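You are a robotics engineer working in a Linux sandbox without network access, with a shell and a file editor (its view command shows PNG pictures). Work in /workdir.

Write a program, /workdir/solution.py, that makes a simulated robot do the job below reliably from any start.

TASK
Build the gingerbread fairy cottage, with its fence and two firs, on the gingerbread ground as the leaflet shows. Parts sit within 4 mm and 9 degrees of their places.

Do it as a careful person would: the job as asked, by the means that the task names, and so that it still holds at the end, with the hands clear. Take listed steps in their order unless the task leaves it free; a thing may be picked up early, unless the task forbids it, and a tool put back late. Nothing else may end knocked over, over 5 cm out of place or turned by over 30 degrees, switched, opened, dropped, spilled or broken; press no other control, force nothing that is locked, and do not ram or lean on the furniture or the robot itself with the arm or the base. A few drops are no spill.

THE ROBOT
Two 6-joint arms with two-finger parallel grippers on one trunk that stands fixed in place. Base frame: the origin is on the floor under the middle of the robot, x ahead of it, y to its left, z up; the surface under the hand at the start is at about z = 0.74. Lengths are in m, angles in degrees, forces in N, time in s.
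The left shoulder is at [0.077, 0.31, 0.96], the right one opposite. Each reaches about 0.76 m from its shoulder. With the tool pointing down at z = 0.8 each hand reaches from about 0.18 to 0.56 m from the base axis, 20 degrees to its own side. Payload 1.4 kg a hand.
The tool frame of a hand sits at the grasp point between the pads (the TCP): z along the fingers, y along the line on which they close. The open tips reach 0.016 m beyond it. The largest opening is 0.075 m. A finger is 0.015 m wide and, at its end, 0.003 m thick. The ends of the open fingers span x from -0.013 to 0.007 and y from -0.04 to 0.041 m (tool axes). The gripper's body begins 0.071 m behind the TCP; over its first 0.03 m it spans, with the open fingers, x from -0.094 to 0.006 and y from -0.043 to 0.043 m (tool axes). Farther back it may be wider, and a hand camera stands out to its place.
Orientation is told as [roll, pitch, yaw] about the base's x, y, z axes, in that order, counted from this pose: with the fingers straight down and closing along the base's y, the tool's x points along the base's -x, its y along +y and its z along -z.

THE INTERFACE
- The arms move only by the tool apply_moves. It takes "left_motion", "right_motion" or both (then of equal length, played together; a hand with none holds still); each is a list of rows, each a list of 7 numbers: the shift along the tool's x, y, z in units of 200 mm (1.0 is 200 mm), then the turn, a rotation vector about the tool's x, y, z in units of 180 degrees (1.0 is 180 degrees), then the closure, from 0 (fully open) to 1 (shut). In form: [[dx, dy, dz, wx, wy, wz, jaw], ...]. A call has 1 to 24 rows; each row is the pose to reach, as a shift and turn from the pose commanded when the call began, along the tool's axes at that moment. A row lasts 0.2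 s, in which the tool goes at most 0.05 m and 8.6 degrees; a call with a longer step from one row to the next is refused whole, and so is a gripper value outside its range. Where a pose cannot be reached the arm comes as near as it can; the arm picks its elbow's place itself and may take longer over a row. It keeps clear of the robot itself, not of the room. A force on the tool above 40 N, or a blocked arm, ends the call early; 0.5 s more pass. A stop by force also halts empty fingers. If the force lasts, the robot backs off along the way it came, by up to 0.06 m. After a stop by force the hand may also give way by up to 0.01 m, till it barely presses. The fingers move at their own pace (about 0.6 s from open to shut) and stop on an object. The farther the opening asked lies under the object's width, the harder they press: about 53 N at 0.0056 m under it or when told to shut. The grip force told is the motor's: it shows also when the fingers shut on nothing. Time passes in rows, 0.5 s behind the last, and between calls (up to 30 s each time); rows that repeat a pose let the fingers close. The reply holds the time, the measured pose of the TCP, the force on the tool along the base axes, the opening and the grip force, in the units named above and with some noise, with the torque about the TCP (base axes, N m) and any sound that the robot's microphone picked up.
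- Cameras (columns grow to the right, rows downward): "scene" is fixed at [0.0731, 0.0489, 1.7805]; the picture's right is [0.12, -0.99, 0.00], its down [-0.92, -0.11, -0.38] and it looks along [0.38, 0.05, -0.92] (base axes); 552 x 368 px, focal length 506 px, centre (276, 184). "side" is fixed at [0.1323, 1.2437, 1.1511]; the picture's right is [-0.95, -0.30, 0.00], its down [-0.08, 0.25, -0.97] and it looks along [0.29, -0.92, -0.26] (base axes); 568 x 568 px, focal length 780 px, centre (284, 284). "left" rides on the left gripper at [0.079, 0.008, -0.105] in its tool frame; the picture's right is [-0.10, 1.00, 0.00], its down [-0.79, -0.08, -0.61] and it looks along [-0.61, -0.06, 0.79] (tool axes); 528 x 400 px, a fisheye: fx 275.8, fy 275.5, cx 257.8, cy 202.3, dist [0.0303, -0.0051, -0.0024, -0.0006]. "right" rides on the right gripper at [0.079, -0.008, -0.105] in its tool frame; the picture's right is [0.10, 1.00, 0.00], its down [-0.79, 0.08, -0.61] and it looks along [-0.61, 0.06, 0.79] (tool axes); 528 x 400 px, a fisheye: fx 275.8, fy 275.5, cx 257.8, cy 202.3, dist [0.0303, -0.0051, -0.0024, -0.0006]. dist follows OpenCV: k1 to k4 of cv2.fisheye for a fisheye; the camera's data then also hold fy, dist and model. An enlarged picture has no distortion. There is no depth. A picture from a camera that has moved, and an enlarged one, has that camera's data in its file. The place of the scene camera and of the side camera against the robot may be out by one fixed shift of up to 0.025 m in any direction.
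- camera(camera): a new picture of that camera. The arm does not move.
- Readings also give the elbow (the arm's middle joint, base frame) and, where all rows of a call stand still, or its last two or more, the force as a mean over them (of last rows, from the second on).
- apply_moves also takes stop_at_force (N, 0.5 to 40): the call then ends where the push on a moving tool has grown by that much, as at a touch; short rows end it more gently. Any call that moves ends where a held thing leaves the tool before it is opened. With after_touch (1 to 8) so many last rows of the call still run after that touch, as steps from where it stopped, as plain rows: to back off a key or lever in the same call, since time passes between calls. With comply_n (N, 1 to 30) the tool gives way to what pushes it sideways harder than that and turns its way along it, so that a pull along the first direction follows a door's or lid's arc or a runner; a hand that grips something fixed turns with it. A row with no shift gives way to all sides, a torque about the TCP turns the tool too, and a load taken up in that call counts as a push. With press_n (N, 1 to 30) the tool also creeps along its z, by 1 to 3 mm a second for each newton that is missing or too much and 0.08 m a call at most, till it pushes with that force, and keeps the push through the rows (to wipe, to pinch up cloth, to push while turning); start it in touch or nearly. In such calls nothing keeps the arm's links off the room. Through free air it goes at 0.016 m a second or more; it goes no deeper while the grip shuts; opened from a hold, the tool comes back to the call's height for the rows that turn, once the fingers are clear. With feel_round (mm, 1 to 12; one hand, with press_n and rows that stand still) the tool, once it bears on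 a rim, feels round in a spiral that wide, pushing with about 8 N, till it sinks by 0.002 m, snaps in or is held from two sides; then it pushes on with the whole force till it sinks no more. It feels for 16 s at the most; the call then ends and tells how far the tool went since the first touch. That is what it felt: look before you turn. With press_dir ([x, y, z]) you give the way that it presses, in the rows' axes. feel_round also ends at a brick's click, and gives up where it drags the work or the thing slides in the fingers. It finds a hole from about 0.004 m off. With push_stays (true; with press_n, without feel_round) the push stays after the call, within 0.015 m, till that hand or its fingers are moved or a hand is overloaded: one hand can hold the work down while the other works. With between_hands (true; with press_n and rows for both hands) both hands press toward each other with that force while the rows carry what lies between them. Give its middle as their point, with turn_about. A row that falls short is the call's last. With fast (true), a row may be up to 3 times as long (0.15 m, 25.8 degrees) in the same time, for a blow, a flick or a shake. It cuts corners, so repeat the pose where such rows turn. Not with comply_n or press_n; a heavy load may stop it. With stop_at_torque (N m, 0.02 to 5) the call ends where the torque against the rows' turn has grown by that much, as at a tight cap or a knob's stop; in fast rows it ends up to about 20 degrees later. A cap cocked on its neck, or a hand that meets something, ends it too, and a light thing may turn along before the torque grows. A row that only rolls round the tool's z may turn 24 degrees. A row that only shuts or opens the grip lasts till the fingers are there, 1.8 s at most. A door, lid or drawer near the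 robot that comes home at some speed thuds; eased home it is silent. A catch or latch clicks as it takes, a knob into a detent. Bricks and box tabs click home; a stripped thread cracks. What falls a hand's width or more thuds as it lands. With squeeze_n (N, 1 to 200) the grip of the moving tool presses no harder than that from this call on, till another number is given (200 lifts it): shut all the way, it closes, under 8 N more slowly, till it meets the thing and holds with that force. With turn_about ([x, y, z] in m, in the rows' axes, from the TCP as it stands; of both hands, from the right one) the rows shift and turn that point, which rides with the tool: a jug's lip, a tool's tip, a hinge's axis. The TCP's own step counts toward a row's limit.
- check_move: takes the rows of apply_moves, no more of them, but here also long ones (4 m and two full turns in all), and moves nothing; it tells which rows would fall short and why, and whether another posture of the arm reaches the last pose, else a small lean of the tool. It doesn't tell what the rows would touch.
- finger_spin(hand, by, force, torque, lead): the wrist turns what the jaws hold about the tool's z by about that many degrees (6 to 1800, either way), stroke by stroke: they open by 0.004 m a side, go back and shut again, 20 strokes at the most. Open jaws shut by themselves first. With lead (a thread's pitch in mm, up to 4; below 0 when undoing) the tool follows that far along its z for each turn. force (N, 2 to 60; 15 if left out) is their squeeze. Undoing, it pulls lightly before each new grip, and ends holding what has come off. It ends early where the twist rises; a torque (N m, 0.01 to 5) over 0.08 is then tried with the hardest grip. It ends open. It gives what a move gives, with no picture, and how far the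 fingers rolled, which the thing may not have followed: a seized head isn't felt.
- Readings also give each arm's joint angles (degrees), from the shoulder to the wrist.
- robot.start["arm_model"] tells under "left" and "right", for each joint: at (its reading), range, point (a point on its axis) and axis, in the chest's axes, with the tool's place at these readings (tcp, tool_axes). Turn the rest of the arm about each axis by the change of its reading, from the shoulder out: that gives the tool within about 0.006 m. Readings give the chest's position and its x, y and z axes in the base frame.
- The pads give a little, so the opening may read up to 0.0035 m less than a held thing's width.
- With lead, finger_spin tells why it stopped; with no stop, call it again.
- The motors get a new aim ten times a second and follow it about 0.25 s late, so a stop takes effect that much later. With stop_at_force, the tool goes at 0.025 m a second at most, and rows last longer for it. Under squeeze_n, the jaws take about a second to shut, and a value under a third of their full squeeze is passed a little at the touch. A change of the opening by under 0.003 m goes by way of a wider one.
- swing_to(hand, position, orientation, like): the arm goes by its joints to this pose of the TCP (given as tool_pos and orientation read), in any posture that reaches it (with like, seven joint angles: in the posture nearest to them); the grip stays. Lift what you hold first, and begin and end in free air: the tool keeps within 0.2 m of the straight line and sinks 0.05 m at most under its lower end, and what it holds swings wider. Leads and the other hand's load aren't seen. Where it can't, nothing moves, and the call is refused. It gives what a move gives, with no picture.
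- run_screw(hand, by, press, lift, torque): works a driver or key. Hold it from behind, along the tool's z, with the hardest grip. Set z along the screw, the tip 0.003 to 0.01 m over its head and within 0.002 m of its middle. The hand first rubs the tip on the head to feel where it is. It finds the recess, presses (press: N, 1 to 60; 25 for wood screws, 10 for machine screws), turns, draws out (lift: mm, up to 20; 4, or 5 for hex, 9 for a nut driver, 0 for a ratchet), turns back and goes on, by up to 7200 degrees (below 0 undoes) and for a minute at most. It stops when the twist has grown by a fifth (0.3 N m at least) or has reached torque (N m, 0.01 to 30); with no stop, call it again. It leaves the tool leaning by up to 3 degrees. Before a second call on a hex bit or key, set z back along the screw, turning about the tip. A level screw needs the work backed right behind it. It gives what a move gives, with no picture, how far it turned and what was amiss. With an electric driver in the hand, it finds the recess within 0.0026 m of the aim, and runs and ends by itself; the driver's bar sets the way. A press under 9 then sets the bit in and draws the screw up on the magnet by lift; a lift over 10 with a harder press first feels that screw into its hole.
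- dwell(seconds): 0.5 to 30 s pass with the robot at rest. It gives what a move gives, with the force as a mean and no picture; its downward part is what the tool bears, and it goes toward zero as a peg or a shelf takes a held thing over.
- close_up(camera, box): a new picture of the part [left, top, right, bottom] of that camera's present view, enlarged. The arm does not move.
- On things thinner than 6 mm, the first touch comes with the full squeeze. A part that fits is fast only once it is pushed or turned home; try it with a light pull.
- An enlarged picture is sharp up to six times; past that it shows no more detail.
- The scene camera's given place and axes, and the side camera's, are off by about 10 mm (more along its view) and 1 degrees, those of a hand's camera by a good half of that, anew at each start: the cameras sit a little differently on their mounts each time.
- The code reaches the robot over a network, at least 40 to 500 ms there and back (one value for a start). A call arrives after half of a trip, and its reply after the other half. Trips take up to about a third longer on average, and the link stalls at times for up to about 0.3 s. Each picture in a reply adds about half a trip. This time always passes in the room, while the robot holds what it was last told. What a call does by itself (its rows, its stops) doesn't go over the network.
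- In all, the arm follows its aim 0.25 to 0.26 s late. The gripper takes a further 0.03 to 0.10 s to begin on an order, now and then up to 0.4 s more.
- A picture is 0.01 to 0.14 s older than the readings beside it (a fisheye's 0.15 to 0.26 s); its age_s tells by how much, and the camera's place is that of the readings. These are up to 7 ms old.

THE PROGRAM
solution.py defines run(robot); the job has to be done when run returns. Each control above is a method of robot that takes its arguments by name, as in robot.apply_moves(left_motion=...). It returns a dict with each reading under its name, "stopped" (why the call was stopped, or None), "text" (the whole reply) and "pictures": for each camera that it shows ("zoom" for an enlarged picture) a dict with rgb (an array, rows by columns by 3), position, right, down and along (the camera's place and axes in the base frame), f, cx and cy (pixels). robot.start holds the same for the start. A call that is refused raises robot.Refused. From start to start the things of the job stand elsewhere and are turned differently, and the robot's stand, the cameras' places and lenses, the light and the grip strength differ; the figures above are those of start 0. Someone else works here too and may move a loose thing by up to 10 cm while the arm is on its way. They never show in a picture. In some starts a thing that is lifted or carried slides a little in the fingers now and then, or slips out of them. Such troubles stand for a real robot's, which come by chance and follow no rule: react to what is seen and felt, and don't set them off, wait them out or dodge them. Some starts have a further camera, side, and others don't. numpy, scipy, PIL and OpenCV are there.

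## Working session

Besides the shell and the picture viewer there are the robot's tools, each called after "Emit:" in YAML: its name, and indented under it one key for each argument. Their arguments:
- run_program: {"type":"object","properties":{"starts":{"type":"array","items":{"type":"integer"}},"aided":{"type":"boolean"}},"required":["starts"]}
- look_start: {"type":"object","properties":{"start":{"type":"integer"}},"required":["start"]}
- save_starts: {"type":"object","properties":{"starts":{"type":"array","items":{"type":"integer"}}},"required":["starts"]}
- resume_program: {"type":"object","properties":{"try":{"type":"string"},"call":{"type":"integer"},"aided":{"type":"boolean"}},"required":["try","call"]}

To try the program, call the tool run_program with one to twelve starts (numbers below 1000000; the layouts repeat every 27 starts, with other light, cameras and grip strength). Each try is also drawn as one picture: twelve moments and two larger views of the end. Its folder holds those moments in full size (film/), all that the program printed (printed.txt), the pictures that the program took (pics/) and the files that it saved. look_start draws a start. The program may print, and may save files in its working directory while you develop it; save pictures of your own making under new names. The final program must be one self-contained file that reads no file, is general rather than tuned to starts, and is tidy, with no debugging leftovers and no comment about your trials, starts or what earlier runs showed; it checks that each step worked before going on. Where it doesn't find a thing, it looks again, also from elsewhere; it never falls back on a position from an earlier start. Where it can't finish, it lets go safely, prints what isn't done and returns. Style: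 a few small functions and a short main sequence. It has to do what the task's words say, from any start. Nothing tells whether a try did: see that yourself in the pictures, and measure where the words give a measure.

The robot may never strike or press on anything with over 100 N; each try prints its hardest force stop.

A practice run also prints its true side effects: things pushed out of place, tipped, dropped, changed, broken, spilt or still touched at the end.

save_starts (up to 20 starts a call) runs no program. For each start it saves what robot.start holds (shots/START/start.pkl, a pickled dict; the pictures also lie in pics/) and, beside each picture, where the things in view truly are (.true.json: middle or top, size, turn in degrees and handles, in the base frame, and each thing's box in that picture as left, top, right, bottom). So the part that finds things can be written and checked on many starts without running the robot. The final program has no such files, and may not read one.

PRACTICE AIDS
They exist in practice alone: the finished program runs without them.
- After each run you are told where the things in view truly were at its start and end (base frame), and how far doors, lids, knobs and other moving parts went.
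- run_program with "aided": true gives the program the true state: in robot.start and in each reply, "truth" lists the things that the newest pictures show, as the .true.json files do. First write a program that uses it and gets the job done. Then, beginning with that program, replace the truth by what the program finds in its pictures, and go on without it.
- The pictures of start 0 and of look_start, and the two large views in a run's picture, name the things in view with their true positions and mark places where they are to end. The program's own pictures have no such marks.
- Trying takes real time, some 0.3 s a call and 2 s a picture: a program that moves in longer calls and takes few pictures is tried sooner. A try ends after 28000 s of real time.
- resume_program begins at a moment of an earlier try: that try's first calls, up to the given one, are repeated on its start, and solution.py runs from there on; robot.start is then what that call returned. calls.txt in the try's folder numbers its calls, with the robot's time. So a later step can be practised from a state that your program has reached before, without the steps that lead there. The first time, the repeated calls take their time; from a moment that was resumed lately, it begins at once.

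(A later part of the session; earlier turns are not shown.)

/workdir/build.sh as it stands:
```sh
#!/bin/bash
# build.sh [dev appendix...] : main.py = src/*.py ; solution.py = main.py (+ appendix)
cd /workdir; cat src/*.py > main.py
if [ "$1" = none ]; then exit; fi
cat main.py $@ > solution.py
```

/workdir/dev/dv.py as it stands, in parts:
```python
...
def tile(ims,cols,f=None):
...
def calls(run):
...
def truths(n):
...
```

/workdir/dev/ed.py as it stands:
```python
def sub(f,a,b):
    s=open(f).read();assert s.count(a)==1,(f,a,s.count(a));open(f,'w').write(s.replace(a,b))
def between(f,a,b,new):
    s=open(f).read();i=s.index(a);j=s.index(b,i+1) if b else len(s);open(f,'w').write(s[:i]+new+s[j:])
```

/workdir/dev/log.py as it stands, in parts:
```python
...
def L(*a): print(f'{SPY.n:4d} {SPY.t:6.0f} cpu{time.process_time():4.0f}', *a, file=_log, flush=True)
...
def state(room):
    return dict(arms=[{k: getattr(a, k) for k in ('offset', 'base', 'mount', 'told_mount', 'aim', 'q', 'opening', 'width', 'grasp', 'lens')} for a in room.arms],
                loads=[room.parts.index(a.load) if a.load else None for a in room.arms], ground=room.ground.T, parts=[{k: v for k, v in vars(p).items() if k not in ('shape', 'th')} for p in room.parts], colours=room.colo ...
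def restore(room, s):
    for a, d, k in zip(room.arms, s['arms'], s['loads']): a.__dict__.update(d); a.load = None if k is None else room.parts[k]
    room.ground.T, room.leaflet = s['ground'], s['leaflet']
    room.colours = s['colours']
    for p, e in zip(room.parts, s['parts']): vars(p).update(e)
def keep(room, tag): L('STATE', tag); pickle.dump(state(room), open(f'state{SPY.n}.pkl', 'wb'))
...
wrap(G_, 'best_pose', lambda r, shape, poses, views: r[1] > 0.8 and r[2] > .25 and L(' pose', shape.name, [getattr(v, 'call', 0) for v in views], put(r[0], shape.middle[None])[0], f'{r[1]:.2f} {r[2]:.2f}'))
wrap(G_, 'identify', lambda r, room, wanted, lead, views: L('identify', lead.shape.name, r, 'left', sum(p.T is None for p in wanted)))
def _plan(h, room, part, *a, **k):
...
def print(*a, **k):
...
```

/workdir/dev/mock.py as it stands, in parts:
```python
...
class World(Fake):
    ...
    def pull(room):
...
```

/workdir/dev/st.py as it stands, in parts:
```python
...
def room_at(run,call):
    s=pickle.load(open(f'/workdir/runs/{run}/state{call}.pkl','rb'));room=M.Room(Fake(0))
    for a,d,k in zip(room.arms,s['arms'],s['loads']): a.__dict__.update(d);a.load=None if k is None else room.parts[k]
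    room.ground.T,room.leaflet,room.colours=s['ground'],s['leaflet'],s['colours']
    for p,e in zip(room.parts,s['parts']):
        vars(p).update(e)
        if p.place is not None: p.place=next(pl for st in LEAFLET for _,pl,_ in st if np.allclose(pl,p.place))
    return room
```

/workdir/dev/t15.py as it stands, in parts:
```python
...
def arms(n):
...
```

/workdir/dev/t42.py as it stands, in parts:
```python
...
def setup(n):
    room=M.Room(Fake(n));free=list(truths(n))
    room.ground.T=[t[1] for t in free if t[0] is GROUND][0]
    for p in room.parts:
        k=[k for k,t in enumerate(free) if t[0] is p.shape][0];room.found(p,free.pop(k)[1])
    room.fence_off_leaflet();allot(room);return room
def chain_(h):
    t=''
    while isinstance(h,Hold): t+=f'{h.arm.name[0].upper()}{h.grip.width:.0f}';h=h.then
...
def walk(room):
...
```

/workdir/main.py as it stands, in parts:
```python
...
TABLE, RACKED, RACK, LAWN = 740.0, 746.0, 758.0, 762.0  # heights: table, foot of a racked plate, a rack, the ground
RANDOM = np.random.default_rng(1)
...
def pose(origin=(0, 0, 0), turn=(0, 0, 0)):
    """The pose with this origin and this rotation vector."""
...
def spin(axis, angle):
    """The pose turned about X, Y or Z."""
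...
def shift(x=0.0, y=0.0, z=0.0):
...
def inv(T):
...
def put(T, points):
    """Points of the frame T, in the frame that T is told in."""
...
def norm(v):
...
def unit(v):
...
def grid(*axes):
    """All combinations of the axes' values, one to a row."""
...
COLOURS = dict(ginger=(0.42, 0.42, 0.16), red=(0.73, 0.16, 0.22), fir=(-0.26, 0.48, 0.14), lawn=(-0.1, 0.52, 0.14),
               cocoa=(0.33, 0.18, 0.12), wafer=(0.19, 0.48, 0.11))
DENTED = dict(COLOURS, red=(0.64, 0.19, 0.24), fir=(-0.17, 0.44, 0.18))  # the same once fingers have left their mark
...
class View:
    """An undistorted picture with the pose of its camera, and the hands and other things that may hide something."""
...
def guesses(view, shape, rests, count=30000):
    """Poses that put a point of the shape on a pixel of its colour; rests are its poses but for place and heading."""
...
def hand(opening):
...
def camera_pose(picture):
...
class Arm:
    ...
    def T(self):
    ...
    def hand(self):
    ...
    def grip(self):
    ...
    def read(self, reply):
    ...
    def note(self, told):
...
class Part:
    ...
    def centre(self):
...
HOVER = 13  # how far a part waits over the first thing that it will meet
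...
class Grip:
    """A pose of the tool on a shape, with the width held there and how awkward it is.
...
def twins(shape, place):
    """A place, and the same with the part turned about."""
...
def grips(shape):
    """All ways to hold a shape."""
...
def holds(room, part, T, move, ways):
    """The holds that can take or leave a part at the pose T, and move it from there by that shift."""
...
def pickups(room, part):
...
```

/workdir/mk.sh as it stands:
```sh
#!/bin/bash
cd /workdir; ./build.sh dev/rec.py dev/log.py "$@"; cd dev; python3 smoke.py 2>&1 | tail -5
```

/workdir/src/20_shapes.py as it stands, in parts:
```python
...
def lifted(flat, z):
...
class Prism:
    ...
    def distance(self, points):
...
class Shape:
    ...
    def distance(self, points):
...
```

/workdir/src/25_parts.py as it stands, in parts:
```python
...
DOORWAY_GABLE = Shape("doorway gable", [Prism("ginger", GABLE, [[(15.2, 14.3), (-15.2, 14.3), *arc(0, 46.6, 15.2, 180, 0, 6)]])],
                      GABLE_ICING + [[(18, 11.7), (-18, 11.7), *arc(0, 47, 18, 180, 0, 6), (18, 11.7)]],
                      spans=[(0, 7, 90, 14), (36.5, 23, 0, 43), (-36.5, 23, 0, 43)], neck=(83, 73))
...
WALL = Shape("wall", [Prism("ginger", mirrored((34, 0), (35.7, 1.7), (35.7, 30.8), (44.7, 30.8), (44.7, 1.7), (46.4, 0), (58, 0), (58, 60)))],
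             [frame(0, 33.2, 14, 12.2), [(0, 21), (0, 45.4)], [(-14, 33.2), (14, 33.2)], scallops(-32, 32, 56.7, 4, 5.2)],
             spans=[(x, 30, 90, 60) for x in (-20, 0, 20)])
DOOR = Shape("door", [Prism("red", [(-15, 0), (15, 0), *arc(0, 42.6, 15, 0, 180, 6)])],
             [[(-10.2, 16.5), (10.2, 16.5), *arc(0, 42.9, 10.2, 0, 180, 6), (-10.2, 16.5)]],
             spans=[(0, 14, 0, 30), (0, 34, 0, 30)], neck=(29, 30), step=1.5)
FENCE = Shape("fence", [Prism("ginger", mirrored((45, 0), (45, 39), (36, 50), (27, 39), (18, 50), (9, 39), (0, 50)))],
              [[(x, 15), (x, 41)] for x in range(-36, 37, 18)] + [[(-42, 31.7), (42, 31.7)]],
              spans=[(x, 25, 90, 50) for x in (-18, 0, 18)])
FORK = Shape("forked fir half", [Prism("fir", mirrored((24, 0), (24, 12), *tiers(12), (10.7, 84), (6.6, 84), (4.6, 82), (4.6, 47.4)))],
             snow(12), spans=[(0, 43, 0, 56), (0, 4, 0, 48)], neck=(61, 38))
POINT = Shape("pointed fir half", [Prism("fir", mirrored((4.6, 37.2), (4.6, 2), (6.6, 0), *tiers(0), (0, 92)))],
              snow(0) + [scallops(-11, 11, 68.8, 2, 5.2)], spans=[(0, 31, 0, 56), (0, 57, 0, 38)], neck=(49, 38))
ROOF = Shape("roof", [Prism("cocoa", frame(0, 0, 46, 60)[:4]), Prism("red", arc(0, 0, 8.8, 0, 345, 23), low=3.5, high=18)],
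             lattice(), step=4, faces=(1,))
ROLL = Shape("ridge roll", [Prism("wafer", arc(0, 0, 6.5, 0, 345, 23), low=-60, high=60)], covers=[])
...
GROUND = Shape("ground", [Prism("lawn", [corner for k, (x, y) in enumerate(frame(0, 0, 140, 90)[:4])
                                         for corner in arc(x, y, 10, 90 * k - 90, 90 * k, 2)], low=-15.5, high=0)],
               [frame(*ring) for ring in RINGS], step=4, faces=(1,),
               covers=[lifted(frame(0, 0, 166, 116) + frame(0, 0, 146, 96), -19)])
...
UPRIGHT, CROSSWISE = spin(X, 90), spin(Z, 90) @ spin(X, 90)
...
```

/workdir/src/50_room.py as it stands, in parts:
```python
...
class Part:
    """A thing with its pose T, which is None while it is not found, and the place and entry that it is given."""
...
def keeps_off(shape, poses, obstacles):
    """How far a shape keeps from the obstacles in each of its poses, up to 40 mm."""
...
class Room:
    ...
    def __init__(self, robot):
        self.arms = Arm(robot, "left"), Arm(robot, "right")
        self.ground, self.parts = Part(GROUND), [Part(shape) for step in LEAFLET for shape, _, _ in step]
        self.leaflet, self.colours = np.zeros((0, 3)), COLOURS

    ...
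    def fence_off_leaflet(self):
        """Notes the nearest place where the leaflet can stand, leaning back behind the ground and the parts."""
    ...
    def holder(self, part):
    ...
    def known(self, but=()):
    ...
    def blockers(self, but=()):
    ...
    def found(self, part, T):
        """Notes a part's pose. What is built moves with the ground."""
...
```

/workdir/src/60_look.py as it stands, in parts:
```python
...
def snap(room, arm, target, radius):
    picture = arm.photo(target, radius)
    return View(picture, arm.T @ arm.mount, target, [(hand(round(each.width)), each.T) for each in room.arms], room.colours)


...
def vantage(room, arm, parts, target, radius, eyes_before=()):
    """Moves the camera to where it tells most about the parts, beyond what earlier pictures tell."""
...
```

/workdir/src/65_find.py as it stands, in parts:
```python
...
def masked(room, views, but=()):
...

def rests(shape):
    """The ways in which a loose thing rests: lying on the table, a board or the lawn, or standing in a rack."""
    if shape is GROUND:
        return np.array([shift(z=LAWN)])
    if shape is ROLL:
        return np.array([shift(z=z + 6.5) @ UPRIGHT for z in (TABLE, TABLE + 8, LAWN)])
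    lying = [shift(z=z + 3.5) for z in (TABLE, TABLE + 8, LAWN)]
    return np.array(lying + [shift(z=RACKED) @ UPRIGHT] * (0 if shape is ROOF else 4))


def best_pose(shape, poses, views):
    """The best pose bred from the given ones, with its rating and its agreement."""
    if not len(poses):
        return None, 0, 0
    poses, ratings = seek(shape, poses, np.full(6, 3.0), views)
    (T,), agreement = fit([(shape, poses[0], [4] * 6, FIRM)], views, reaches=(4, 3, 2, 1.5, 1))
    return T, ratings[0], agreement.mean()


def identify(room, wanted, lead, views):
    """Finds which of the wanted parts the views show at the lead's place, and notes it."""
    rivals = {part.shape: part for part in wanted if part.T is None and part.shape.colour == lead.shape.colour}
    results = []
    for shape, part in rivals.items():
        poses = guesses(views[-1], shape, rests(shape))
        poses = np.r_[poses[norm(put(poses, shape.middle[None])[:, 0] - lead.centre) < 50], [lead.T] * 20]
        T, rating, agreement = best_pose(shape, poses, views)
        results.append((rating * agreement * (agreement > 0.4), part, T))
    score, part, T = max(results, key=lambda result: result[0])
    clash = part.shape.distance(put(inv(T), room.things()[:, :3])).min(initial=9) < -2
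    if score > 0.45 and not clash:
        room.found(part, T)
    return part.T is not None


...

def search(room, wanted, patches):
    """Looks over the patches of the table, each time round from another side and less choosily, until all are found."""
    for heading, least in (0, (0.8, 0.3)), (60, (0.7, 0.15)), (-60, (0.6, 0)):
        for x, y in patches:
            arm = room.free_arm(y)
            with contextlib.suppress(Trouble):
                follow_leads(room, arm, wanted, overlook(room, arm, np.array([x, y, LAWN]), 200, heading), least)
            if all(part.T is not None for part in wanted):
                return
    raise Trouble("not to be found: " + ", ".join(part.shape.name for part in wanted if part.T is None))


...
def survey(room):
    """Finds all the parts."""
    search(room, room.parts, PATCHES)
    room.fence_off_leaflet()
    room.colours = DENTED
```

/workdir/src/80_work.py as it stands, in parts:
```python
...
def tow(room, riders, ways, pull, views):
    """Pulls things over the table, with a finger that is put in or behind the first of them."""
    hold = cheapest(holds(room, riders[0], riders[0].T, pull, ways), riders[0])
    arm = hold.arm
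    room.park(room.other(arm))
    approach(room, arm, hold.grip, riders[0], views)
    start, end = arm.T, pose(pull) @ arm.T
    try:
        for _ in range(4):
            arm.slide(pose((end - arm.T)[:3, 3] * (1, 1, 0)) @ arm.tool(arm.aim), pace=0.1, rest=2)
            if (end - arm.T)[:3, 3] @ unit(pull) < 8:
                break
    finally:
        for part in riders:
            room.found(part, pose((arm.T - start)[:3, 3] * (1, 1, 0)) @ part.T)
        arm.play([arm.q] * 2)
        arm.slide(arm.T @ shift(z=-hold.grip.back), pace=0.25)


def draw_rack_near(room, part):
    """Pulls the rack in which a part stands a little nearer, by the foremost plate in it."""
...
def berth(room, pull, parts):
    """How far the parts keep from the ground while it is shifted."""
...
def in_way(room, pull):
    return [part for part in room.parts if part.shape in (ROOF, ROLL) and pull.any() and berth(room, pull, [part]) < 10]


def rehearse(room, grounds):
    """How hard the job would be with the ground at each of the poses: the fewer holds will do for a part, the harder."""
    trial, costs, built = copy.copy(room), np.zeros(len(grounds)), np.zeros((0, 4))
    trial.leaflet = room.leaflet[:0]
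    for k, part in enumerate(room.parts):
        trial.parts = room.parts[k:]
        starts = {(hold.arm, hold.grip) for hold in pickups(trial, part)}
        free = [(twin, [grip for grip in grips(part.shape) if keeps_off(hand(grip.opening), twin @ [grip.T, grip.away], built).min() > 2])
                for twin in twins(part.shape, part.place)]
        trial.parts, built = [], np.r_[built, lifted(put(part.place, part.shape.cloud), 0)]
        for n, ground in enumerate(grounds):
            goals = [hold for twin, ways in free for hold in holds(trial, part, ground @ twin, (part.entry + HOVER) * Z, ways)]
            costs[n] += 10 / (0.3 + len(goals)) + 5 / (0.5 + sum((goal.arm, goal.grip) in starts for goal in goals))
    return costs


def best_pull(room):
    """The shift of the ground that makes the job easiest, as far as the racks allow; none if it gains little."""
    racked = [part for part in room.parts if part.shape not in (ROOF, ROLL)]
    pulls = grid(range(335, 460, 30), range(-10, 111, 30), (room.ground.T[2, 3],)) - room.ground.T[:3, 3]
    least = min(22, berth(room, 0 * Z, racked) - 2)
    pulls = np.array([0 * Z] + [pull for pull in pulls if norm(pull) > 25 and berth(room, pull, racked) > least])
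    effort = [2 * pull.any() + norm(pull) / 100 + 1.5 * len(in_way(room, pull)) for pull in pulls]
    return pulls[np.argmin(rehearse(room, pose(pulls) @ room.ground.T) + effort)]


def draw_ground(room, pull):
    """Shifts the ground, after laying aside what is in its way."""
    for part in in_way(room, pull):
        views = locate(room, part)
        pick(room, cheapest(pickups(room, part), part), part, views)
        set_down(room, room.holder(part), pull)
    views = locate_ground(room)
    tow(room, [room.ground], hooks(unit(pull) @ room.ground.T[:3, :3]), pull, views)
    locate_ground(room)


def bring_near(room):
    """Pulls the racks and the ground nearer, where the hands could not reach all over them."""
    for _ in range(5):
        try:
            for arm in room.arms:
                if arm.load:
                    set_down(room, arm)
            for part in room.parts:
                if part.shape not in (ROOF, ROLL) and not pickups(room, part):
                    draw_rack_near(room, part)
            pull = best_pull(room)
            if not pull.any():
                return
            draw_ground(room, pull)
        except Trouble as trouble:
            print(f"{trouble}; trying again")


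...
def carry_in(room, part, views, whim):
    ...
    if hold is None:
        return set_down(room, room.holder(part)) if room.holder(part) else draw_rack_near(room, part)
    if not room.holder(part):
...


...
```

```bash
cd /workdir; cat > /tmp/e2.py <<'EOF'
exec(open('dev/ed.py').read())
W='src/80_work.py'
between(W,"def rehearse","def draw_ground",'''def rehearse(room, grounds):
    """How hard the job would be with the ground at each of the poses: the fewer holds will do for a part, the harder."""
    trial, costs, built = copy.copy(room), np.zeros(len(grounds)), np.zeros((0, 4))
    trial.leaflet = room.leaflet[:0]
    for k, part in enumerate(room.parts):
        if not part.built:
            trial.parts = room.parts[k:]
            starts = {(hold.arm, hold.grip) for hold in pickups(trial, part)}
            free = [(twin, [grip for grip in grips(part.shape) if keeps_off(hand(grip.opening), twin @ [grip.T, grip.away], built).min() > 2])
                    for twin in twins(part.shape, part.place)]
            trial.parts = []
            for n, ground in enumerate(grounds):
                goals = [hold for twin, ways in free for hold in holds(trial, part, ground @ twin, (part.entry + HOVER) * Z, ways)]
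                costs[n] += 30 * np.exp(-len(goals) / 4) + 6 * np.exp(-sum((goal.arm, goal.grip) in starts for goal in goals) / 2)
        built = np.r_[built, lifted(put(part.place, part.shape.cloud), 0)]
    return costs


def best_pull(room):
    """The shift of the ground that makes the job easiest, as far as the racks allow; none if it gains little."""
    pulls = grid(range(335, 460, 30), range(-10, 111, 30), (room.ground.T[2, 3],)) - room.ground.T[:3, 3]
    least = min(22, berth(room, 0 * Z, room.racks) - 2)
    pulls = np.array([0 * Z] + [pull for pull in pulls if norm(pull) > 25 and berth(room, pull, room.racks) > least])
    effort = [3 * pull.any() + norm(pull) / 100 + 1.5 * len(in_way(room, pull)) for pull in pulls]
    return pulls[np.argmin(rehearse(room, pose(pulls) @ room.ground.T) + effort)]


''')
sub(W,"return [part for part in room.parts if part.shape in (ROOF, ROLL) and pull.any() and berth(room, pull, [part]) < 10]",
 "return [part for part in room.parts if part.shape in (ROOF, ROLL) and not part.built and pull.any() and berth(room, pull, [part]) < 10]")
sub(W,"if part.shape not in (ROOF, ROLL) and not pickups(room, part):","if part.shape not in (ROOF, ROLL) and not part.built and not pickups(room, part):")
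sub(W,"if room.holder(part) else draw_rack_near(room, part)","if room.holder(part) else bring_near(room)")
sub(W,"    for _ in range(5):\n        try:\n            for arm in room.arms:","    for _ in range(4):\n        try:\n            for arm in room.arms:")
sub('src/50_room.py',"self.leaflet, self.colours = np.zeros((0, 3)), COLOURS","self.leaflet, self.racks, self.colours = np.zeros((0, 3)), [], COLOURS")
sub('src/65_find.py',"    room.fence_off_leaflet()\n    room.colours","    room.fence_off_leaflet()\n    room.racks = [Part(part.shape, part.T) for part in room.parts if part.shape not in (ROOF, ROLL)]\n    room.colours")
sub('dev/log.py',"leaflet=room.leaflet)","leaflet=room.leaflet, racks=[(p.shape.name, p.T) for p in room.racks])")
sub('dev/log.py',"    room.colours = s['colours']\n","    room.colours = s['colours']; room.racks = [Part(next(p.shape for p in room.parts if p.shape.name == n), T) for n, T in s.get('racks', [])] or [Part(p.shape, e['T']) for p, e in zip(room.parts, s['parts']) if p.shape not in (ROOF, ROLL) and e['T'] is not None and not e['built']]\n")
sub('dev/t42.py',"room.fence_off_leaflet();allot","room.fence_off_leaflet();room.racks=[Part(p.shape,p.T) for p in room.parts if p.shape not in(ROOF,ROLL)];allot")
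EOF
python3 /tmp/e2.py; ./build.sh none; sed -n 60,120p dev/dv.py | cut -c1-220; grep -n "fir half" runs/023_start8/log.txt | sed 's/cpu *[0-9]* //; s/  */ /g' | cut -c1-120 | head -60
```

```text
    "calibrated room and views of run 009"
    C=calls(f'009_start{n}');LOG,parts=pickle.load(open(f'/workdir/runs/009_start{n}/log.pkl','rb'));cal,G=pickle.load(open(f'/workdir/runs/009_start{n}/cal.pkl','rb'))
    class R: start=pickle.load(open(f'/workdir/shots/{n}/start.pkl','rb'))
    room=Room(R);room.ground.T=G
    calibrate(room,{a:cal[a.name][3] for a in room.arms})
    out=[]
    for e in LOG:
        a=room.arms[e['arm']=='right'];p=pic(C[e['call']]);T=a.tool(e['reading'])
        out.append((e['tag'],p,T@a.mount,[(Hand(e['width']),T)],a))
    return room,out,parts
def toldT(d,h):
    T=pose(np.array(d[h+'_tool_pos'])*1e3);T[:3,:3]=Rotation.from_euler('xyz',d[h+'_orientation'],degrees=True).as_matrix();return T@DOWN
def moves(run):
    "(call no, side, aims incl. the one before, reading, reply)"
    aim={};out=[]
    for i,(name,kw,d) in enumerate(calls(run)):
        if name=='swing_to': aim[kw['hand']]=pose(np.array(kw['position'])*1e3)@np.block([[Rotation.from_euler('xyz',kw['orientation'],degrees=True).as_matrix(),np.zeros((3,1))],[np.zeros((1,3)),np.ones((1,1))]])@DOWN
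        if name=='apply_moves':
            for h,side in(('left',1),('right',-1)):
                if h+'_motion' in kw and h in aim:
                    rows=np.array(kw[h+'_motion'])[:,:6];T=aim[h]@nudge(np.r_[np.zeros((1,6)),rows]*(200,200,200,180,180,180));aim[h]=T[-1]
                    out.append((i,side,joints(side,T),joints(side,toldT(d,h)),d))
    return out
SH={s.name:s for st in LEAFLET for s,_,_ in st};SH['ground']=GROUND
def meas(run):
    out={}
    with open(f'/workdir/runs/{run}/meas.pkl','rb') as f:
        while True:
            try: m=pickle.load(f);out[m['n']]=m
            except Exception: return out
def mviews(C,m):
    out=[]
    for call,T,rng,bl in m['views']:
        p=pic(C[call]);v=View(p,T,T[:3,3]+T[:3,2]*rng,[(SH[s] if isinstance(s,str) else hand(s),U) for s,U in bl],DENTED);v.rgb=p['rgb'];out.append(v)
    return out
def show(run,ns,f='/workdir/v/a.png',size=None,lines=True,cols=4):
    C=calls(run);MS=meas(run);ims=[]
    for n in ns:
        m=MS[n]
        for v in mviews(C,m):
            im=overlay(v.rgb,v,[(SH[s],T) for s,T in zip(m['names'],m['after'])]) if lines else v.rgb
            ims.append(cv2.resize(im,(size,size),interpolation=cv2.INTER_AREA) if size else im)
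    return tile(ims,cols,f) if f else ims
import inspect
def fitall(things,views,**k):
    src=inspect.getsource(M.fit).replace('return poses[:count], agree / shown','global STRAIN;STRAIN=extra;return poses, agree / shown');g=dict(vars(M));exec(src,g);r=g['fit'](things,views,**k);fitall.strain=g['STRAIN'];
def refit(run,n,C=None,at='after',**k):
    C=C or calls(run);m=meas(run)[n];V=mviews(C,m);S=[SH[s] for s in m['names']]
    P,ag=fitall([(s,T,(6,6,6,4,4,4),q) for s,T,q in zip(S,m[at],m.get('squash',[(0,0,.25),FIRM]))],V,**k)
    return S,P,V,ag
def traced(v,items,k=0,reach=3,scale=3,gain=1.3,crop=True):
    "model points (cyan/magenta) and what trace finds (yellow) for item k"
    shape,T=items[k];g=np.uint8(np.clip(v.rgb*gain,0,255));im=cv2.resize(g,None,fx=scale,fy=scale,interpolation=cv2.INTER_CUBIC);seen=inv(v.T)@T;allp=[]
    dot=lambda p,c,r=8:cv2.circle(im,tuple(int(x*8) for x in (p+.5)*scale-.5),r,c,-1,cv2.LINE_AA,3)
    for g in M.features(shape,T,v.T[:3,3],list(items)+list(v.blockers)):
        px=v.pixels(put(seen,g[2][:,0]));allp.append(px)
        for p in px.clip(-999,2000): dot(p,(255,0,255) if g[0] else (0,255,255))
        for p in M.trace(v,seen,*g,reach)[0][:,5:7]: dot(p,(255,255,0),7)
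    if crop and allp:
        p=np.concatenate(allp);lo=((p.min(0)-12)*scale).clip(0).astype(int);hi=((p.max(0)+12)*scale).astype(int);im=im[lo[1]:hi[1],lo[0]:hi[0]]
    return im
27: 57 158 pose forked fir half [53] [ 508.5 -332.1 785.5] 1.57 0.59
28: 59 163 pose forked fir half [53, 59] [ 508.3 -331.4 786.8] 1.14 0.71
29: 59 163 pose pointed fir half [53, 59] [ 508.2 -331.6 798.9] 1.08 0.59
30: 59 163 identify forked fir half True left 5
31: 59 163 pose forked fir half [53] [ 526.2 -228.3 786.1] 1.52 0.56
32: 61 168 pose forked fir half [53, 61] [ 524.9 -228. 788.3] 1.12 0.70
33: 61 168 pose pointed fir half [53, 61] [ 580.9 -242.2 783.2] 1.12 0.38
34: 61 168 identify forked fir half True left 4
35: 61 168 pose pointed fir half [53] [ 559.6 -340.8 787.6] 1.21 0.40
36: 63 172 pose pointed fir half [53, 63] [ 558. -340.1 790.1] 0.95 0.58
37: 63 172 identify pointed fir half True left 3
44: 93 234 pose pointed fir half [93] [ 586.5 -232. 786.6] 0.96 0.36
45: 95 239 identify pointed fir half False left 1
46: 105 260 identify pointed fir half False left 1
47: 107 264 pose pointed fir half [107] [ 576.3 -238.2 789. ] 0.87 0.36
48: 109 269 pose pointed fir half [107, 109] [ 584.7 -229.1 783.6] 0.96 0.32
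49: 109 269 identify pointed fir half False left 1
50: 115 285 pose pointed fir half [115] [ 581.4 -261.1 789.4] 0.83 0.36
51: 117 292 pose pointed fir half [115, 117] [ 575.5 -236.6 790.2] 0.85 0.48
52: 117 292 identify pointed fir half False left 1
53: 121 300 survey TROUBLE not to be found: pointed fir half
```

```bash
cd /workdir/dev; cat > t51.py <<'EOF'
from st import *
C=calls('023_start8');ims=[]
for n in (53,61,93,95,107,109,115,117):
    p=pic(C[n]);ims.append(cv2.resize(p['rgb'],(330,330),interpolation=cv2.INTER_AREA))
tile(ims,4,'/workdir/v/a.png')
print([(s.name,put(T,s.middle[None])[0]) for s,T in truths(8) if s in (FORK,POINT)])
EOF
python3 t51.py
```

```text
[('forked fir half', array([ 524., -231.,  788.])), ('pointed fir half', array([ 573., -239.,  792.])), ('forked fir half', array([ 506., -333.,  788.])), ('pointed fir half', array([ 555., -342.,  792.]))]
```

View /workdir/v/a.png

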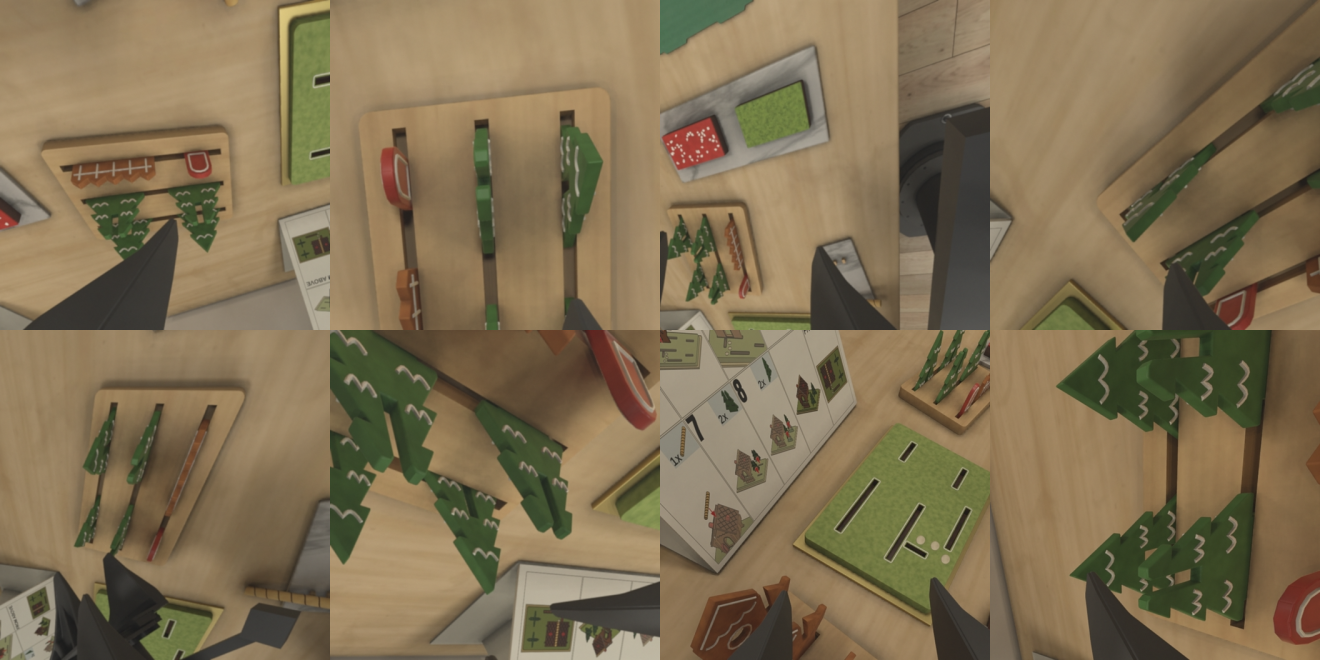

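```bash
cd /workdir; grep -n "gable" runs/023_start4/log.txt | sed 's/cpu *[0-9]* //; s/  */ /g' | cut -c1-130 | tail -22; tail -3 runs/023_start4/log.txt | cut -c1-150; ls runs/023_start4/state*
```

```text
195: 436 1149 pose doorway gable [436] [551. 274.1 760.6] 1.28 0.28
196: 438 1154 identify doorway gable False left 1
197: 442 1163 pose doorway gable [440, 442] [548.4 270.7 772.9] 1.37 0.51
198: 442 1163 identify doorway gable False left 1
199: 444 1167 identify doorway gable False left 1
200: 450 1178 pose doorway gable [448, 450] [554.5 268.3 765.6] 1.11 0.30
201: 450 1178 identify doorway gable False left 1
202: 462 1201 pose doorway gable [462] [553.9 256.2 749.4] 1.18 0.26
203: 464 1208 identify doorway gable False left 1
204: 466 1213 identify doorway gable False left 1
205: 470 1221 identify doorway gable False left 1
206: 472 1226 pose doorway gable [468, 472] [547.2 269.8 776. ] 1.08 0.59
207: 472 1226 identify doorway gable False left 1
208: 474 1230 pose doorway gable [468, 474] [546.1 271.2 771.4] 1.01 0.25
209: 474 1230 identify doorway gable False left 1
210: 478 1242 identify doorway gable False left 1
211: 484 1258 identify doorway gable False left 1
212: 490 1272 identify doorway gable False left 1
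213: 492 1275 identify doorway gable False left 1
214: 494 1279 identify doorway gable False left 1
215: 501 1297 search_again TROUBLE the doorway gable is not to be found
216: 501 1297 RETRY the doorway gable is not to be found; trying again
 501   1297 cpu 413 search_again TROUBLE the doorway gable is not to be found
 501   1297 cpu 413 RETRY the doorway gable is not to be found; trying again
 501   1297 cpu 413 end
runs/023_start4/state106.pkl
runs/023_start4/state186.pkl
runs/023_start4/state34.pkl
```

```bash
cd /workdir; cat > /tmp/e3.py <<'EOF'
exec(open('dev/ed.py').read())
F='src/65_find.py'
between(F,"def rests(shape)","def best_pose",'''def rests(shape, fallen=False):
    """The ways in which a loose thing rests: lying on the table, a board or the lawn, standing in a rack, or as it fell."""
    if shape is GROUND:
        return np.array([shift(z=LAWN)])
    if shape is ROLL:
        poses = [shift(z=z + 6.5) @ UPRIGHT for z in (TABLE, TABLE + 8, LAWN)]
    else:
        poses = [shift(z=z + 3.5) for z in (TABLE, TABLE + 8, LAWN)] + [shift(z=RACKED) @ UPRIGHT] * (0 if shape is ROOF else 4)
    if not fallen:
        return np.array(poses)
    tilted = spin(X, RANDOM.uniform(0, 70, 700) + 90 * (shape is ROLL)) @ spin(Z, RANDOM.uniform(0, 360, 700))
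    tilted[:, 2, 3] = RANDOM.choice((TABLE, RACK), 700) - put(tilted, shape.cloud)[..., 2].min(1)
    return np.r_[poses * 70, tilted]


''')
between(F,"def identify","def search(",'''def overlaps(room, shape, T):
    """Whether a pose fills the same space as a part that is known."""
    return any(np.mean(part.shape.distance(put(inv(part.T) @ T, shape.cloud)) < 1) > 0.15 for part in room.known())


def identify(room, arm, wanted, lead, overview):
    """Looks closer at a lead, and notes which of the wanted parts it is. Tells if it is any."""
    rivals = {part.shape: part for part in wanted if part.T is None and part.shape.colour == lead.shape.colour}
    views, radius = [overview], lead.shape.radius + 35
    for least in 0.45, 0.42, 0.38:
        vantage(room, arm, [lead], lead.centre, radius, [view.T[:3, 3] for view in views[-1:]])
        views, results = masked(room, [views[-1], snap(room, arm, lead.centre, radius)]), []
        for shape, part in rivals.items():
            poses = guesses(views[-1], shape, rests(shape, room.handled))
            poses = np.r_[poses[norm(put(poses, shape.middle[None])[:, 0] - lead.centre) < 50], [lead.T] * 20]
            T, rating, agreement = best_pose(shape, poses, views)
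            results.append((rating * agreement * (not overlaps(room, shape, T)), agreement, part, T))
        score, agreement, part, T = max(results, key=lambda result: result[0])
        if score > least and agreement > 0.4:
            room.found(part, T)
            return True
        if score < 0.17:
            break
        lead = Part(part.shape, T)
    return False


def follow_leads(room, arm, wanted, overview, least):
    """Looks closer at whatever in the overview resembles a wanted part with at least that rating and agreement."""
    for shape in dict.fromkeys(part.shape for part in wanted):
        mistaken = []
        while any(part.T is None and part.shape is shape for part in wanted) and len(mistaken) < 3:
            overview.blockers = overview.hands + room.blockers() + mistaken
            T, *merits = best_pose(shape, guesses(overview, shape, rests(shape, room.handled)), [overview])
            if np.any(np.less(merits, least)):
                break
            if not identify(room, arm, wanted, Part(shape, T), overview):
                mistaken.append((shape, T))


''')
sub(F,"    room.colours = DENTED\n","    room.handled = True\n")
sub('src/50_room.py',"self.leaflet, self.racks, self.colours = np.zeros((0, 3)), [], COLOURS","self.leaflet, self.racks = np.zeros((0, 3)), []\n        self.handled = False  # from then on parts may be dented, or lie as they fell")
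sub('src/60_look.py',"for each in room.arms], room.colours)","for each in room.arms], DENTED if room.handled else COLOURS)")
sub('dev/log.py',"colours=room.colours,","colours=room.handled,")
sub('dev/log.py',"room.colours = s['colours'];","room.handled = s['colours'] is True or isinstance(s['colours'], dict) and s['colours'] == DENTED;")
sub('dev/log.py',"lambda r, room, wanted, lead, views: L('identify'","lambda r, room, arm, wanted, lead, views: L('identify'")
sub('dev/st.py',"room.ground.T,room.leaflet,room.colours=s['ground'],s['leaflet'],s['colours']","room.ground.T,room.leaflet,room.handled=s['ground'],s['leaflet'],s['colours'] is True or s['colours']==DENTED")
EOF
python3 /tmp/e3.py; ./build.sh none; cat >> dev/st.py <<'EOF'
def view_at(room,C,n,target):
    p=pic(C[n]);arm=room.arms[C[n][1]['camera']=='right'];arm.load=None;arm.note(camera_pose(p)@inv(arm.told_mount))
    v=View(p,arm.T@arm.mount,np.array(target),[(hand(75),arm.T)],DENTED if room.handled else COLOURS);v.rgb=p['rgb'];return v
EOF
cd dev; cat > t52.py <<'EOF'
from st import *
np.set_printoptions(precision=2)
room=room_at('023_start4',186);C=calls('023_start4');room.parts[0].T=None
for n in (436,440,448,462,468):
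    v=view_at(room,C,n,(547,270,776));masked(room,[v]);o=[]
    for f in (False,True):
        t=time.time();T,r,a=best_pose(DOORWAY_GABLE,guesses(v,DOORWAY_GABLE,rests(DOORWAY_GABLE,f)),[v]);o.append(f'{put(T,DOORWAY_GABLE.middle[None])[0].round()} tilt {np.degrees(np.arccos(abs(T[2,2]))):.0f} {r:.2f} {a:.2f} {overlaps(room,DOORWAY_GABLE,T)} {time.time()-t:.1f}s')
    print(n,o)
room=room_at('023_start8',35);C=calls('023_start8')
for (s,T),p in zip([x for x in truths(8) if x[0] is FORK],[p for p in room.parts if p.shape is FORK]): p.T=T
for a,b in ((93,95),(95,109),(107,109),(109,117),(95,117)):
    V=masked(room,[view_at(room,C,n,(573,-239,790)) for n in (a,b)]);P=guesses(V[-1],POINT,rests(POINT));P=P[norm(put(P,POINT.middle[None])[:,0]-(580,-235,788))<50]
    T,r,ag=best_pose(POINT,P,V);print(a,b,put(T,POINT.middle[None])[0].round(),f'{r:.2f} {ag:.2f}')
EOF
python3 t52.py
```

```text
436 ['[550. 272. 764.] tilt 7 1.27 0.27 False 0.7s', '[548. 271. 775.] tilt 35 1.68 0.51 False 0.6s']
440 ['[549. 270. 773.] tilt 19 1.63 0.50 False 0.7s', '[551. 271. 758.] tilt 5 1.57 0.26 False 0.7s']
448 ['[546. 268. 770.] tilt 9 0.77 0.33 False 0.6s', '[547. 269. 769.] tilt 18 0.79 0.25 False 0.6s']
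462 ['[554. 256. 750.] tilt 14 1.20 0.27 False 0.7s', '[545. 266. 776.] tilt 31 1.57 0.69 False 0.7s']
468 ['[550. 268. 811.] tilt 79 1.03 0.06 False 0.6s', '[531. 269. 818.] tilt 77 1.20 0.12 False 0.6s']
93 95 [ 571. -248.  801.] 0.75 0.12
95 109 [ 572. -242.  795.] 0.94 0.29
107 109 [ 582. -231.  786.] 0.96 0.36
109 117 [ 577. -235.  789.] 1.11 0.55
95 117 [ 571. -237.  794.] 0.82 0.42
```

```bash
cd /workdir; cat > /tmp/e4.py <<'EOF'
exec(open('dev/ed.py').read())
F='src/65_find.py'
sub(F,'''            results.append((rating * agreement * (not overlaps(room, shape, T)), agreement, part, T))
        score, agreement, part, T = max(results, key=lambda result: result[0])
        if score > least and agreement > 0.4:
            room.found(part, T)
            return True
        if score < 0.17:
            break
''','''            results.append((rating * (not overlaps(room, shape, T)), agreement, part, T))
        rating, agreement, part, T = max(results, key=lambda result: result[0] * result[1])
        if rating * agreement > least and agreement > 0.4:
            room.found(part, T)
            return True
        if rating < 0.7:
            break
''')
EOF
python3 /tmp/e4.py; ./build.sh none; cd dev; (timeout 560 python3 mock.py 2 > /tmp/m2.txt 2>&1 &) ; timeout 560 python3 t42.py 0 1 2 3 4 5 2>&1 | grep -v "^    " ; cat /tmp/m2.txt | tail -8
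```

```text
0 41s G[470.  77.] yaw -9 to[335.  50.] [] door:L73(1) wind:L73(2) wall:L7(7) wall:L7(6) fenc:R7(5) door:R7(8) roof:L18(3) roof:L18(3) ridg:L13(3) fork:R38(1) fork:R38(1) poin:NONE perch poin:R38(2)
1 20s G[528. 126.] yaw -88 to[365. 110.] ['roof'] door:L73(1) wind:L73(2) wall:L7(7) wall:L7(6) fenc:R7(5) door:R7(7) roof:L18(2) roof:L18(1) ridg:R13(5) fork:R38(1) fork:R38(1) poin:R38(1) poin:R38(1)
2 19s G[537. 172.] yaw -176 to[395. 110.] [] door:L73(1) wind:L73(2) wall:L7(7) wall:L7(7) fenc:R7(7) door:NONE perch roof:L18R7(11) roof:L18(1) ridg:R13(5) fork:R38(1) fork:R38(1) poin:R38L56R38(14) poin:R38L56R38(13)
3 21s G[470. 125.] yaw 11 to[335.  50.] [] door:L73(1) wind:L73(2) wall:L7(7) wall:L7(6) fenc:R7(5) door:R7(8) roof:L18(2) roof:L18(3) ridg:R13(8) fork:R38(2) fork:R38(1) poin:NONE perch poin:R38(2)
4 25s G[522.  49.] yaw -90 to[365.  50.] ['ridg'] door:L73(3) wind:NONE wall:L7(7) wall:NONE fenc:R7(5) door:R7(8) roof:L18(2) roof:L18(1) ridg:R13(3) fork:R38(1) fork:R38(1) poin:R38(1) poin:R38(1)
5 21s G[526. 104.] yaw -87 to[365. 110.] [] door:L73(1) wind:L73(2) wall:L7(7) wall:L7(6) fenc:R7(5) door:R7(8) roof:L18(2) roof:L18(1) ridg:L13(2) fork:R38(1) fork:R38(1) poin:R38(1) poin:R38(1)
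    r=M.pull0(room);notes.append(f'pull{r[:2].round()}');return r
  File "/workdir/main.py", line 1560, in best_pull
    least = min(22, berth(room, 0 * Z, room.racks) - 2)
                    ~~~~~^^^^^^^^^^^^^^^^^^^^^^^^^
  File "/workdir/main.py", line 1530, in berth
    points = np.concatenate([put(part.T, thin(part.shape.cloud, 60)) for part in parts])
ValueError: need at least one array to concatenate
2 robot 4s calls 6 pics 0 cpu 22s {} 
```

```bash
cd /workdir; grep -n "survey" dev/mock.py | cut -c1-200
```

```text
40:    def survey(room):
57:    M.learn_arms,M.survey,M.measure,M.search=learn,survey,measure,search
```

```bash
cd /workdir; sed -n 36,47p dev/mock.py | cut -c1-200; sed -i 's/^    M.learn_arms,M.survey,M.measure,M.search=learn,survey,measure,search/    def survey2(room):\n        survey(room);room.racks=[Part(p.shape,p.T) for p in room.parts if p.shape not in(ROOF,ROLL)]\n    M.learn_arms,M.survey,M.measure,M.search=learn,survey2,measure,search/' dev/mock.py; cd dev; (timeout 560 python3 mock.py 2 > /tmp/m2.txt 2>&1 &) ; timeout 560 python3 mock.py 4 2>&1 | tail -5; sleep 20; tail -5 /tmp/m2.txt
```

```text
def play(n,things=None,verbose=False,slip=None):
    W=World(n,things);W.slip=slip;notes=[]
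    def learn(room,lead):
        room.ground.T=[t[1] for t in W.things if t[0] is GROUND][0];room.ground.th=[t for t in W.things if t[0] is GROUND][0]
    def survey(room):
        free=list(W.things)
        for p in room.parts:
            k=[k for k,t in enumerate(free) if t[0] is p.shape][0];p.th=free.pop(k);room.found(p,p.th[1]);p.th[1]=p.T
        room.fence_off_leaflet()
    def measure(room,parts,views):
        for p in parts:
            if norm(gap(p.T,p.th[1])[:3])>40: return False
4 robot 1239s calls 670 pics 163 cpu 203s {'l>wall': np.float64(-3.2)} pull[-157.    1.] pull[0. 0.] door:L73(2) wind:L73(2) wall:L7(7) wall:L7(6) fenc:R7(5) door:R7(8) roof:L18(2) roof:L18(1) ridg:R13(3) fork:R38(1) poin:R38(1)
```

```bash
cd /workdir; cat /tmp/m2.txt | tail -5; pgrep -f mock.py; ./mk.sh
```

```text
8532
8535
end t=46 calls=17 cpu=3 built=0 
```

```bash
sleep 45; cat /tmp/m2.txt | tail -5; pgrep -f mock.py; cd /workdir
```

```text
8532
8535
```

```bash
for i in $(seq 40); do pgrep -f mock.py >/dev/null || break; sleep 5; done; cat /tmp/m2.txt | tail -12 | cut -c1-400
```

```text
2 robot 1166s calls 636 pics 146 cpu 286s {} pull[-142.  -62.] pull[0. 0.] door:L73(1) wind:L73(2) wall:L7(7) fenc:R7(7) door:none door:R30(1) door:L7(6) door:L7(7) roof:L18R7(11) roof:L18(1) ridg:R13(4) fork:R38(1) poin:R38L56R38(14) [the hands find no place to meet; trying again] poin:R37L56R38(15) poin:R37L56R38(16) poin:R37L56R38(19) poin:L55R38(9) poin:L55R38(8) poin:L55R38(11) poin:L55R38(12
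```

```bash
cd /workdir/dev; cat /tmp/m2.txt | cut -c380-900; cat > t53.py <<'EOF'
from t42 import *
for n in map(int,sys.argv[1:]):
    out=f'{n}'
    for d in 0,40:
        room=setup(n);small=[p for p in room.parts if p.shape in(FENCE,DOOR,FORK,POINT)]
        nrm=small[0].T[:3,2]*(1,1,0);nrm=unit(nrm)*np.sign(nrm[0])
        for p in small: p.T=pose(-d*nrm)@p.T
        room.racks=[Part(p.shape,p.T) for p in room.parts if p.shape not in(ROOF,ROLL)]
        pull=best_pull(room);blocking=in_way(room,pull);room.ground.T=pose(pull)@room.ground.T
        for p in blocking: p.T=p.T.copy();p.T[:2,3]=(340,-230) if p.shape is ROLL else (330,400)
        out+=f'\n   {d} to{room.ground.T[:2,3]} yaw {np.degrees(np.arctan2(room.ground.T[1,0],room.ground.T[0,0])):.0f}'
        for part in walk(room):
            if part.shape in(WALL,DOOR,POINT):
                S={(h.arm,h.grip) for h in pickups(room,part)};G=[h for tw in twins(part.shape,part.place) for h in holds(room,part,room.ground.T@tw,(part.entry+HOVER)*Z,grips(part.shape))]
                out+=f' {part.shape.name[:4]} x{part.centre[0]:.0f} S{len(S)} G{len(G)} D{sum((h.arm,h.grip) in S for h in G)};'
    print(out,flush=True)
EOF
(timeout 570 python3 t53.py 0 2 3 6 7 > /tmp/a.txt 2>&1 &); timeout 570 python3 t53.py 8 9 10 11 12 13 2>&1; cat /tmp/a.txt
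```

```text
38(11) poin:L55R38(12) poin:L55R38(11) [Stopped because the pointed fir half could not be put in. Not built in: pointed fir half, pointed fir half]
8
   0 to[365.  80.] yaw -93 wall x412 S55 G22 D9; wall x461 S56 G16 D11; door x476 S42 G19 D14; poin x555 S48 G18 D5; poin x573 S36 G29 D6;
   40 to[425.  50.] yaw -93 wall x412 S60 G18 D9; wall x461 S60 G16 D11; door x437 S43 G24 D5; poin x516 S70 G16 D4; poin x534 S53 G23 D6;
9
   0 to[359. -22.] yaw 11 wall x382 S79 G32 D16; wall x432 S81 G32 D16; door x340 S50 G36 D24; poin x424 S74 G7 D3; poin x438 S76 G11 D9;
   40 to[359. -22.] yaw 11 wall x382 S79 G32 D16; wall x432 S81 G32 D16; door x300 S45 G30 D23; poin x384 S70 G7 D3; poin x398 S78 G11 D9;
10
   0 to[335.  20.] yaw -88 wall x451 S74 G32 D16; wall x501 S79 G22 D16; door x440 S51 G8 D8; poin x540 S53 G33 D8; poin x541 S61 G36 D8;
   40 to[425.  20.] yaw -88 wall x451 S72 G20 D14; wall x501 S68 G16 D16; door x400 S50 G16 D2; poin x500 S64 G26 D6; poin x501 S77 G33 D9;
11
   0 to[335.  20.] yaw -91 wall x320 S68 G32 D16; wall x370 S73 G22 D16; door x346 S52 G15 D13; poin x444 S72 G31 D10; poin x446 S77 G34 D10;
   40 to[335.  20.] yaw -91 wall x320 S68 G32 D16; wall x370 S73 G22 D16; door x306 S50 G15 D13; poin x404 S72 G25 D10; poin x406 S73 G34 D11;
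12
   0 to[395. 110.] yaw -90 wall x467 S58 G16 D13; wall x517 S56 G16 D13; door x473 S36 G14 D1; poin x558 S47 G14 D4; poin x571 S32 G23 D4;
   40 to[395. 110.] yaw -90 wall x467 S58 G16 D13; wall x517 S56 G16 D13; door x433 S40 G14 D4; poin x518 S63 G14 D4; poin x531 S44 G23 D5;
13
   0 to[365.  50.] yaw -90 wall x463 S72 G28 D16; wall x513 S69 G16 D16; door x452 S53 G16 D12; poin x552 S5 G24 D4; poin x573 S12 G29 D6;
   40 to[365.  50.] yaw -90 wall x463 S72 G28 D16; wall x513 S69 G16 D16; door x413 S56 G16 D12; poin x513 S61 G24 D5; poin x534 S65 G29 D8;
0
   0 to[335.  50.] yaw -9 wall x465 S43 G32 D8; wall x512 S42 G32 D8; door x451 S45 G25 D2; poin x540 S60 G16 D0; poin x550 S41 G11 D1;
   40 to[335.  50.] yaw -9 wall x465 S43 G32 D8; wall x512 S42 G32 D8; door x411 S46 G25 D2; poin x500 S69 G16 D0; poin x510 S51 G11 D2;
2
   0 to[395. 110.] yaw -176 wall x501 S61 G14 D11; wall x551 S51 G22 D11; door x486 S51 G33 D0; poin x586 S3 G26 D0; poin x602 S3 G23 D0;
   40 to[395. 110.] yaw -176 wall x501 S61 G14 D11; wall x551 S51 G22 D11; door x446 S53 G33 D0; poin x546 S23 G26 D0; poin x562 S9 G23 D1;
3
   0 to[335.  50.] yaw 11 wall x463 S72 G32 D16; wall x513 S69 G32 D16; door x451 S45 G23 D2; poin x543 S53 G13 D0; poin x550 S38 G13 D4;
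   40 to[335.  80.] yaw 11 wall x463 S72 G30 D16; wall x513 S69 G32 D16; door x411 S45 G23 D2; poin x503 S66 G18 D0; poin x510 S49 G11 D3;
6
   0 to[402.  57.] yaw -165 wall x400 S76 G10 D10; wall x448 S79 G26 D16; door x429 S56 G8 D0; poin x527 S53 G27 D2; poin x557 S49 G42 D9;
   40 to[402.  57.] yaw -165 wall x400 S76 G10 D10; wall x448 S79 G26 D16; door x391 S64 G8 D2; poin x489 S56 G27 D3; poin x519 S66 G42 D13;
7
   0 to[395. 110.] yaw -95 wall x463 S63 G16 D15; wall x513 S64 G16 D16; door x458 S48 G8 D1; poin x558 S23 G16 D4; poin x558 S43 G32 D8;
   40 to[395. 110.] yaw -95 wall x463 S63 G16 D15; wall x513 S64 G16 D16; door x418 S51 G8 D1; poin x518 S40 G16 D4; poin x518 S72 G32 D13;
```

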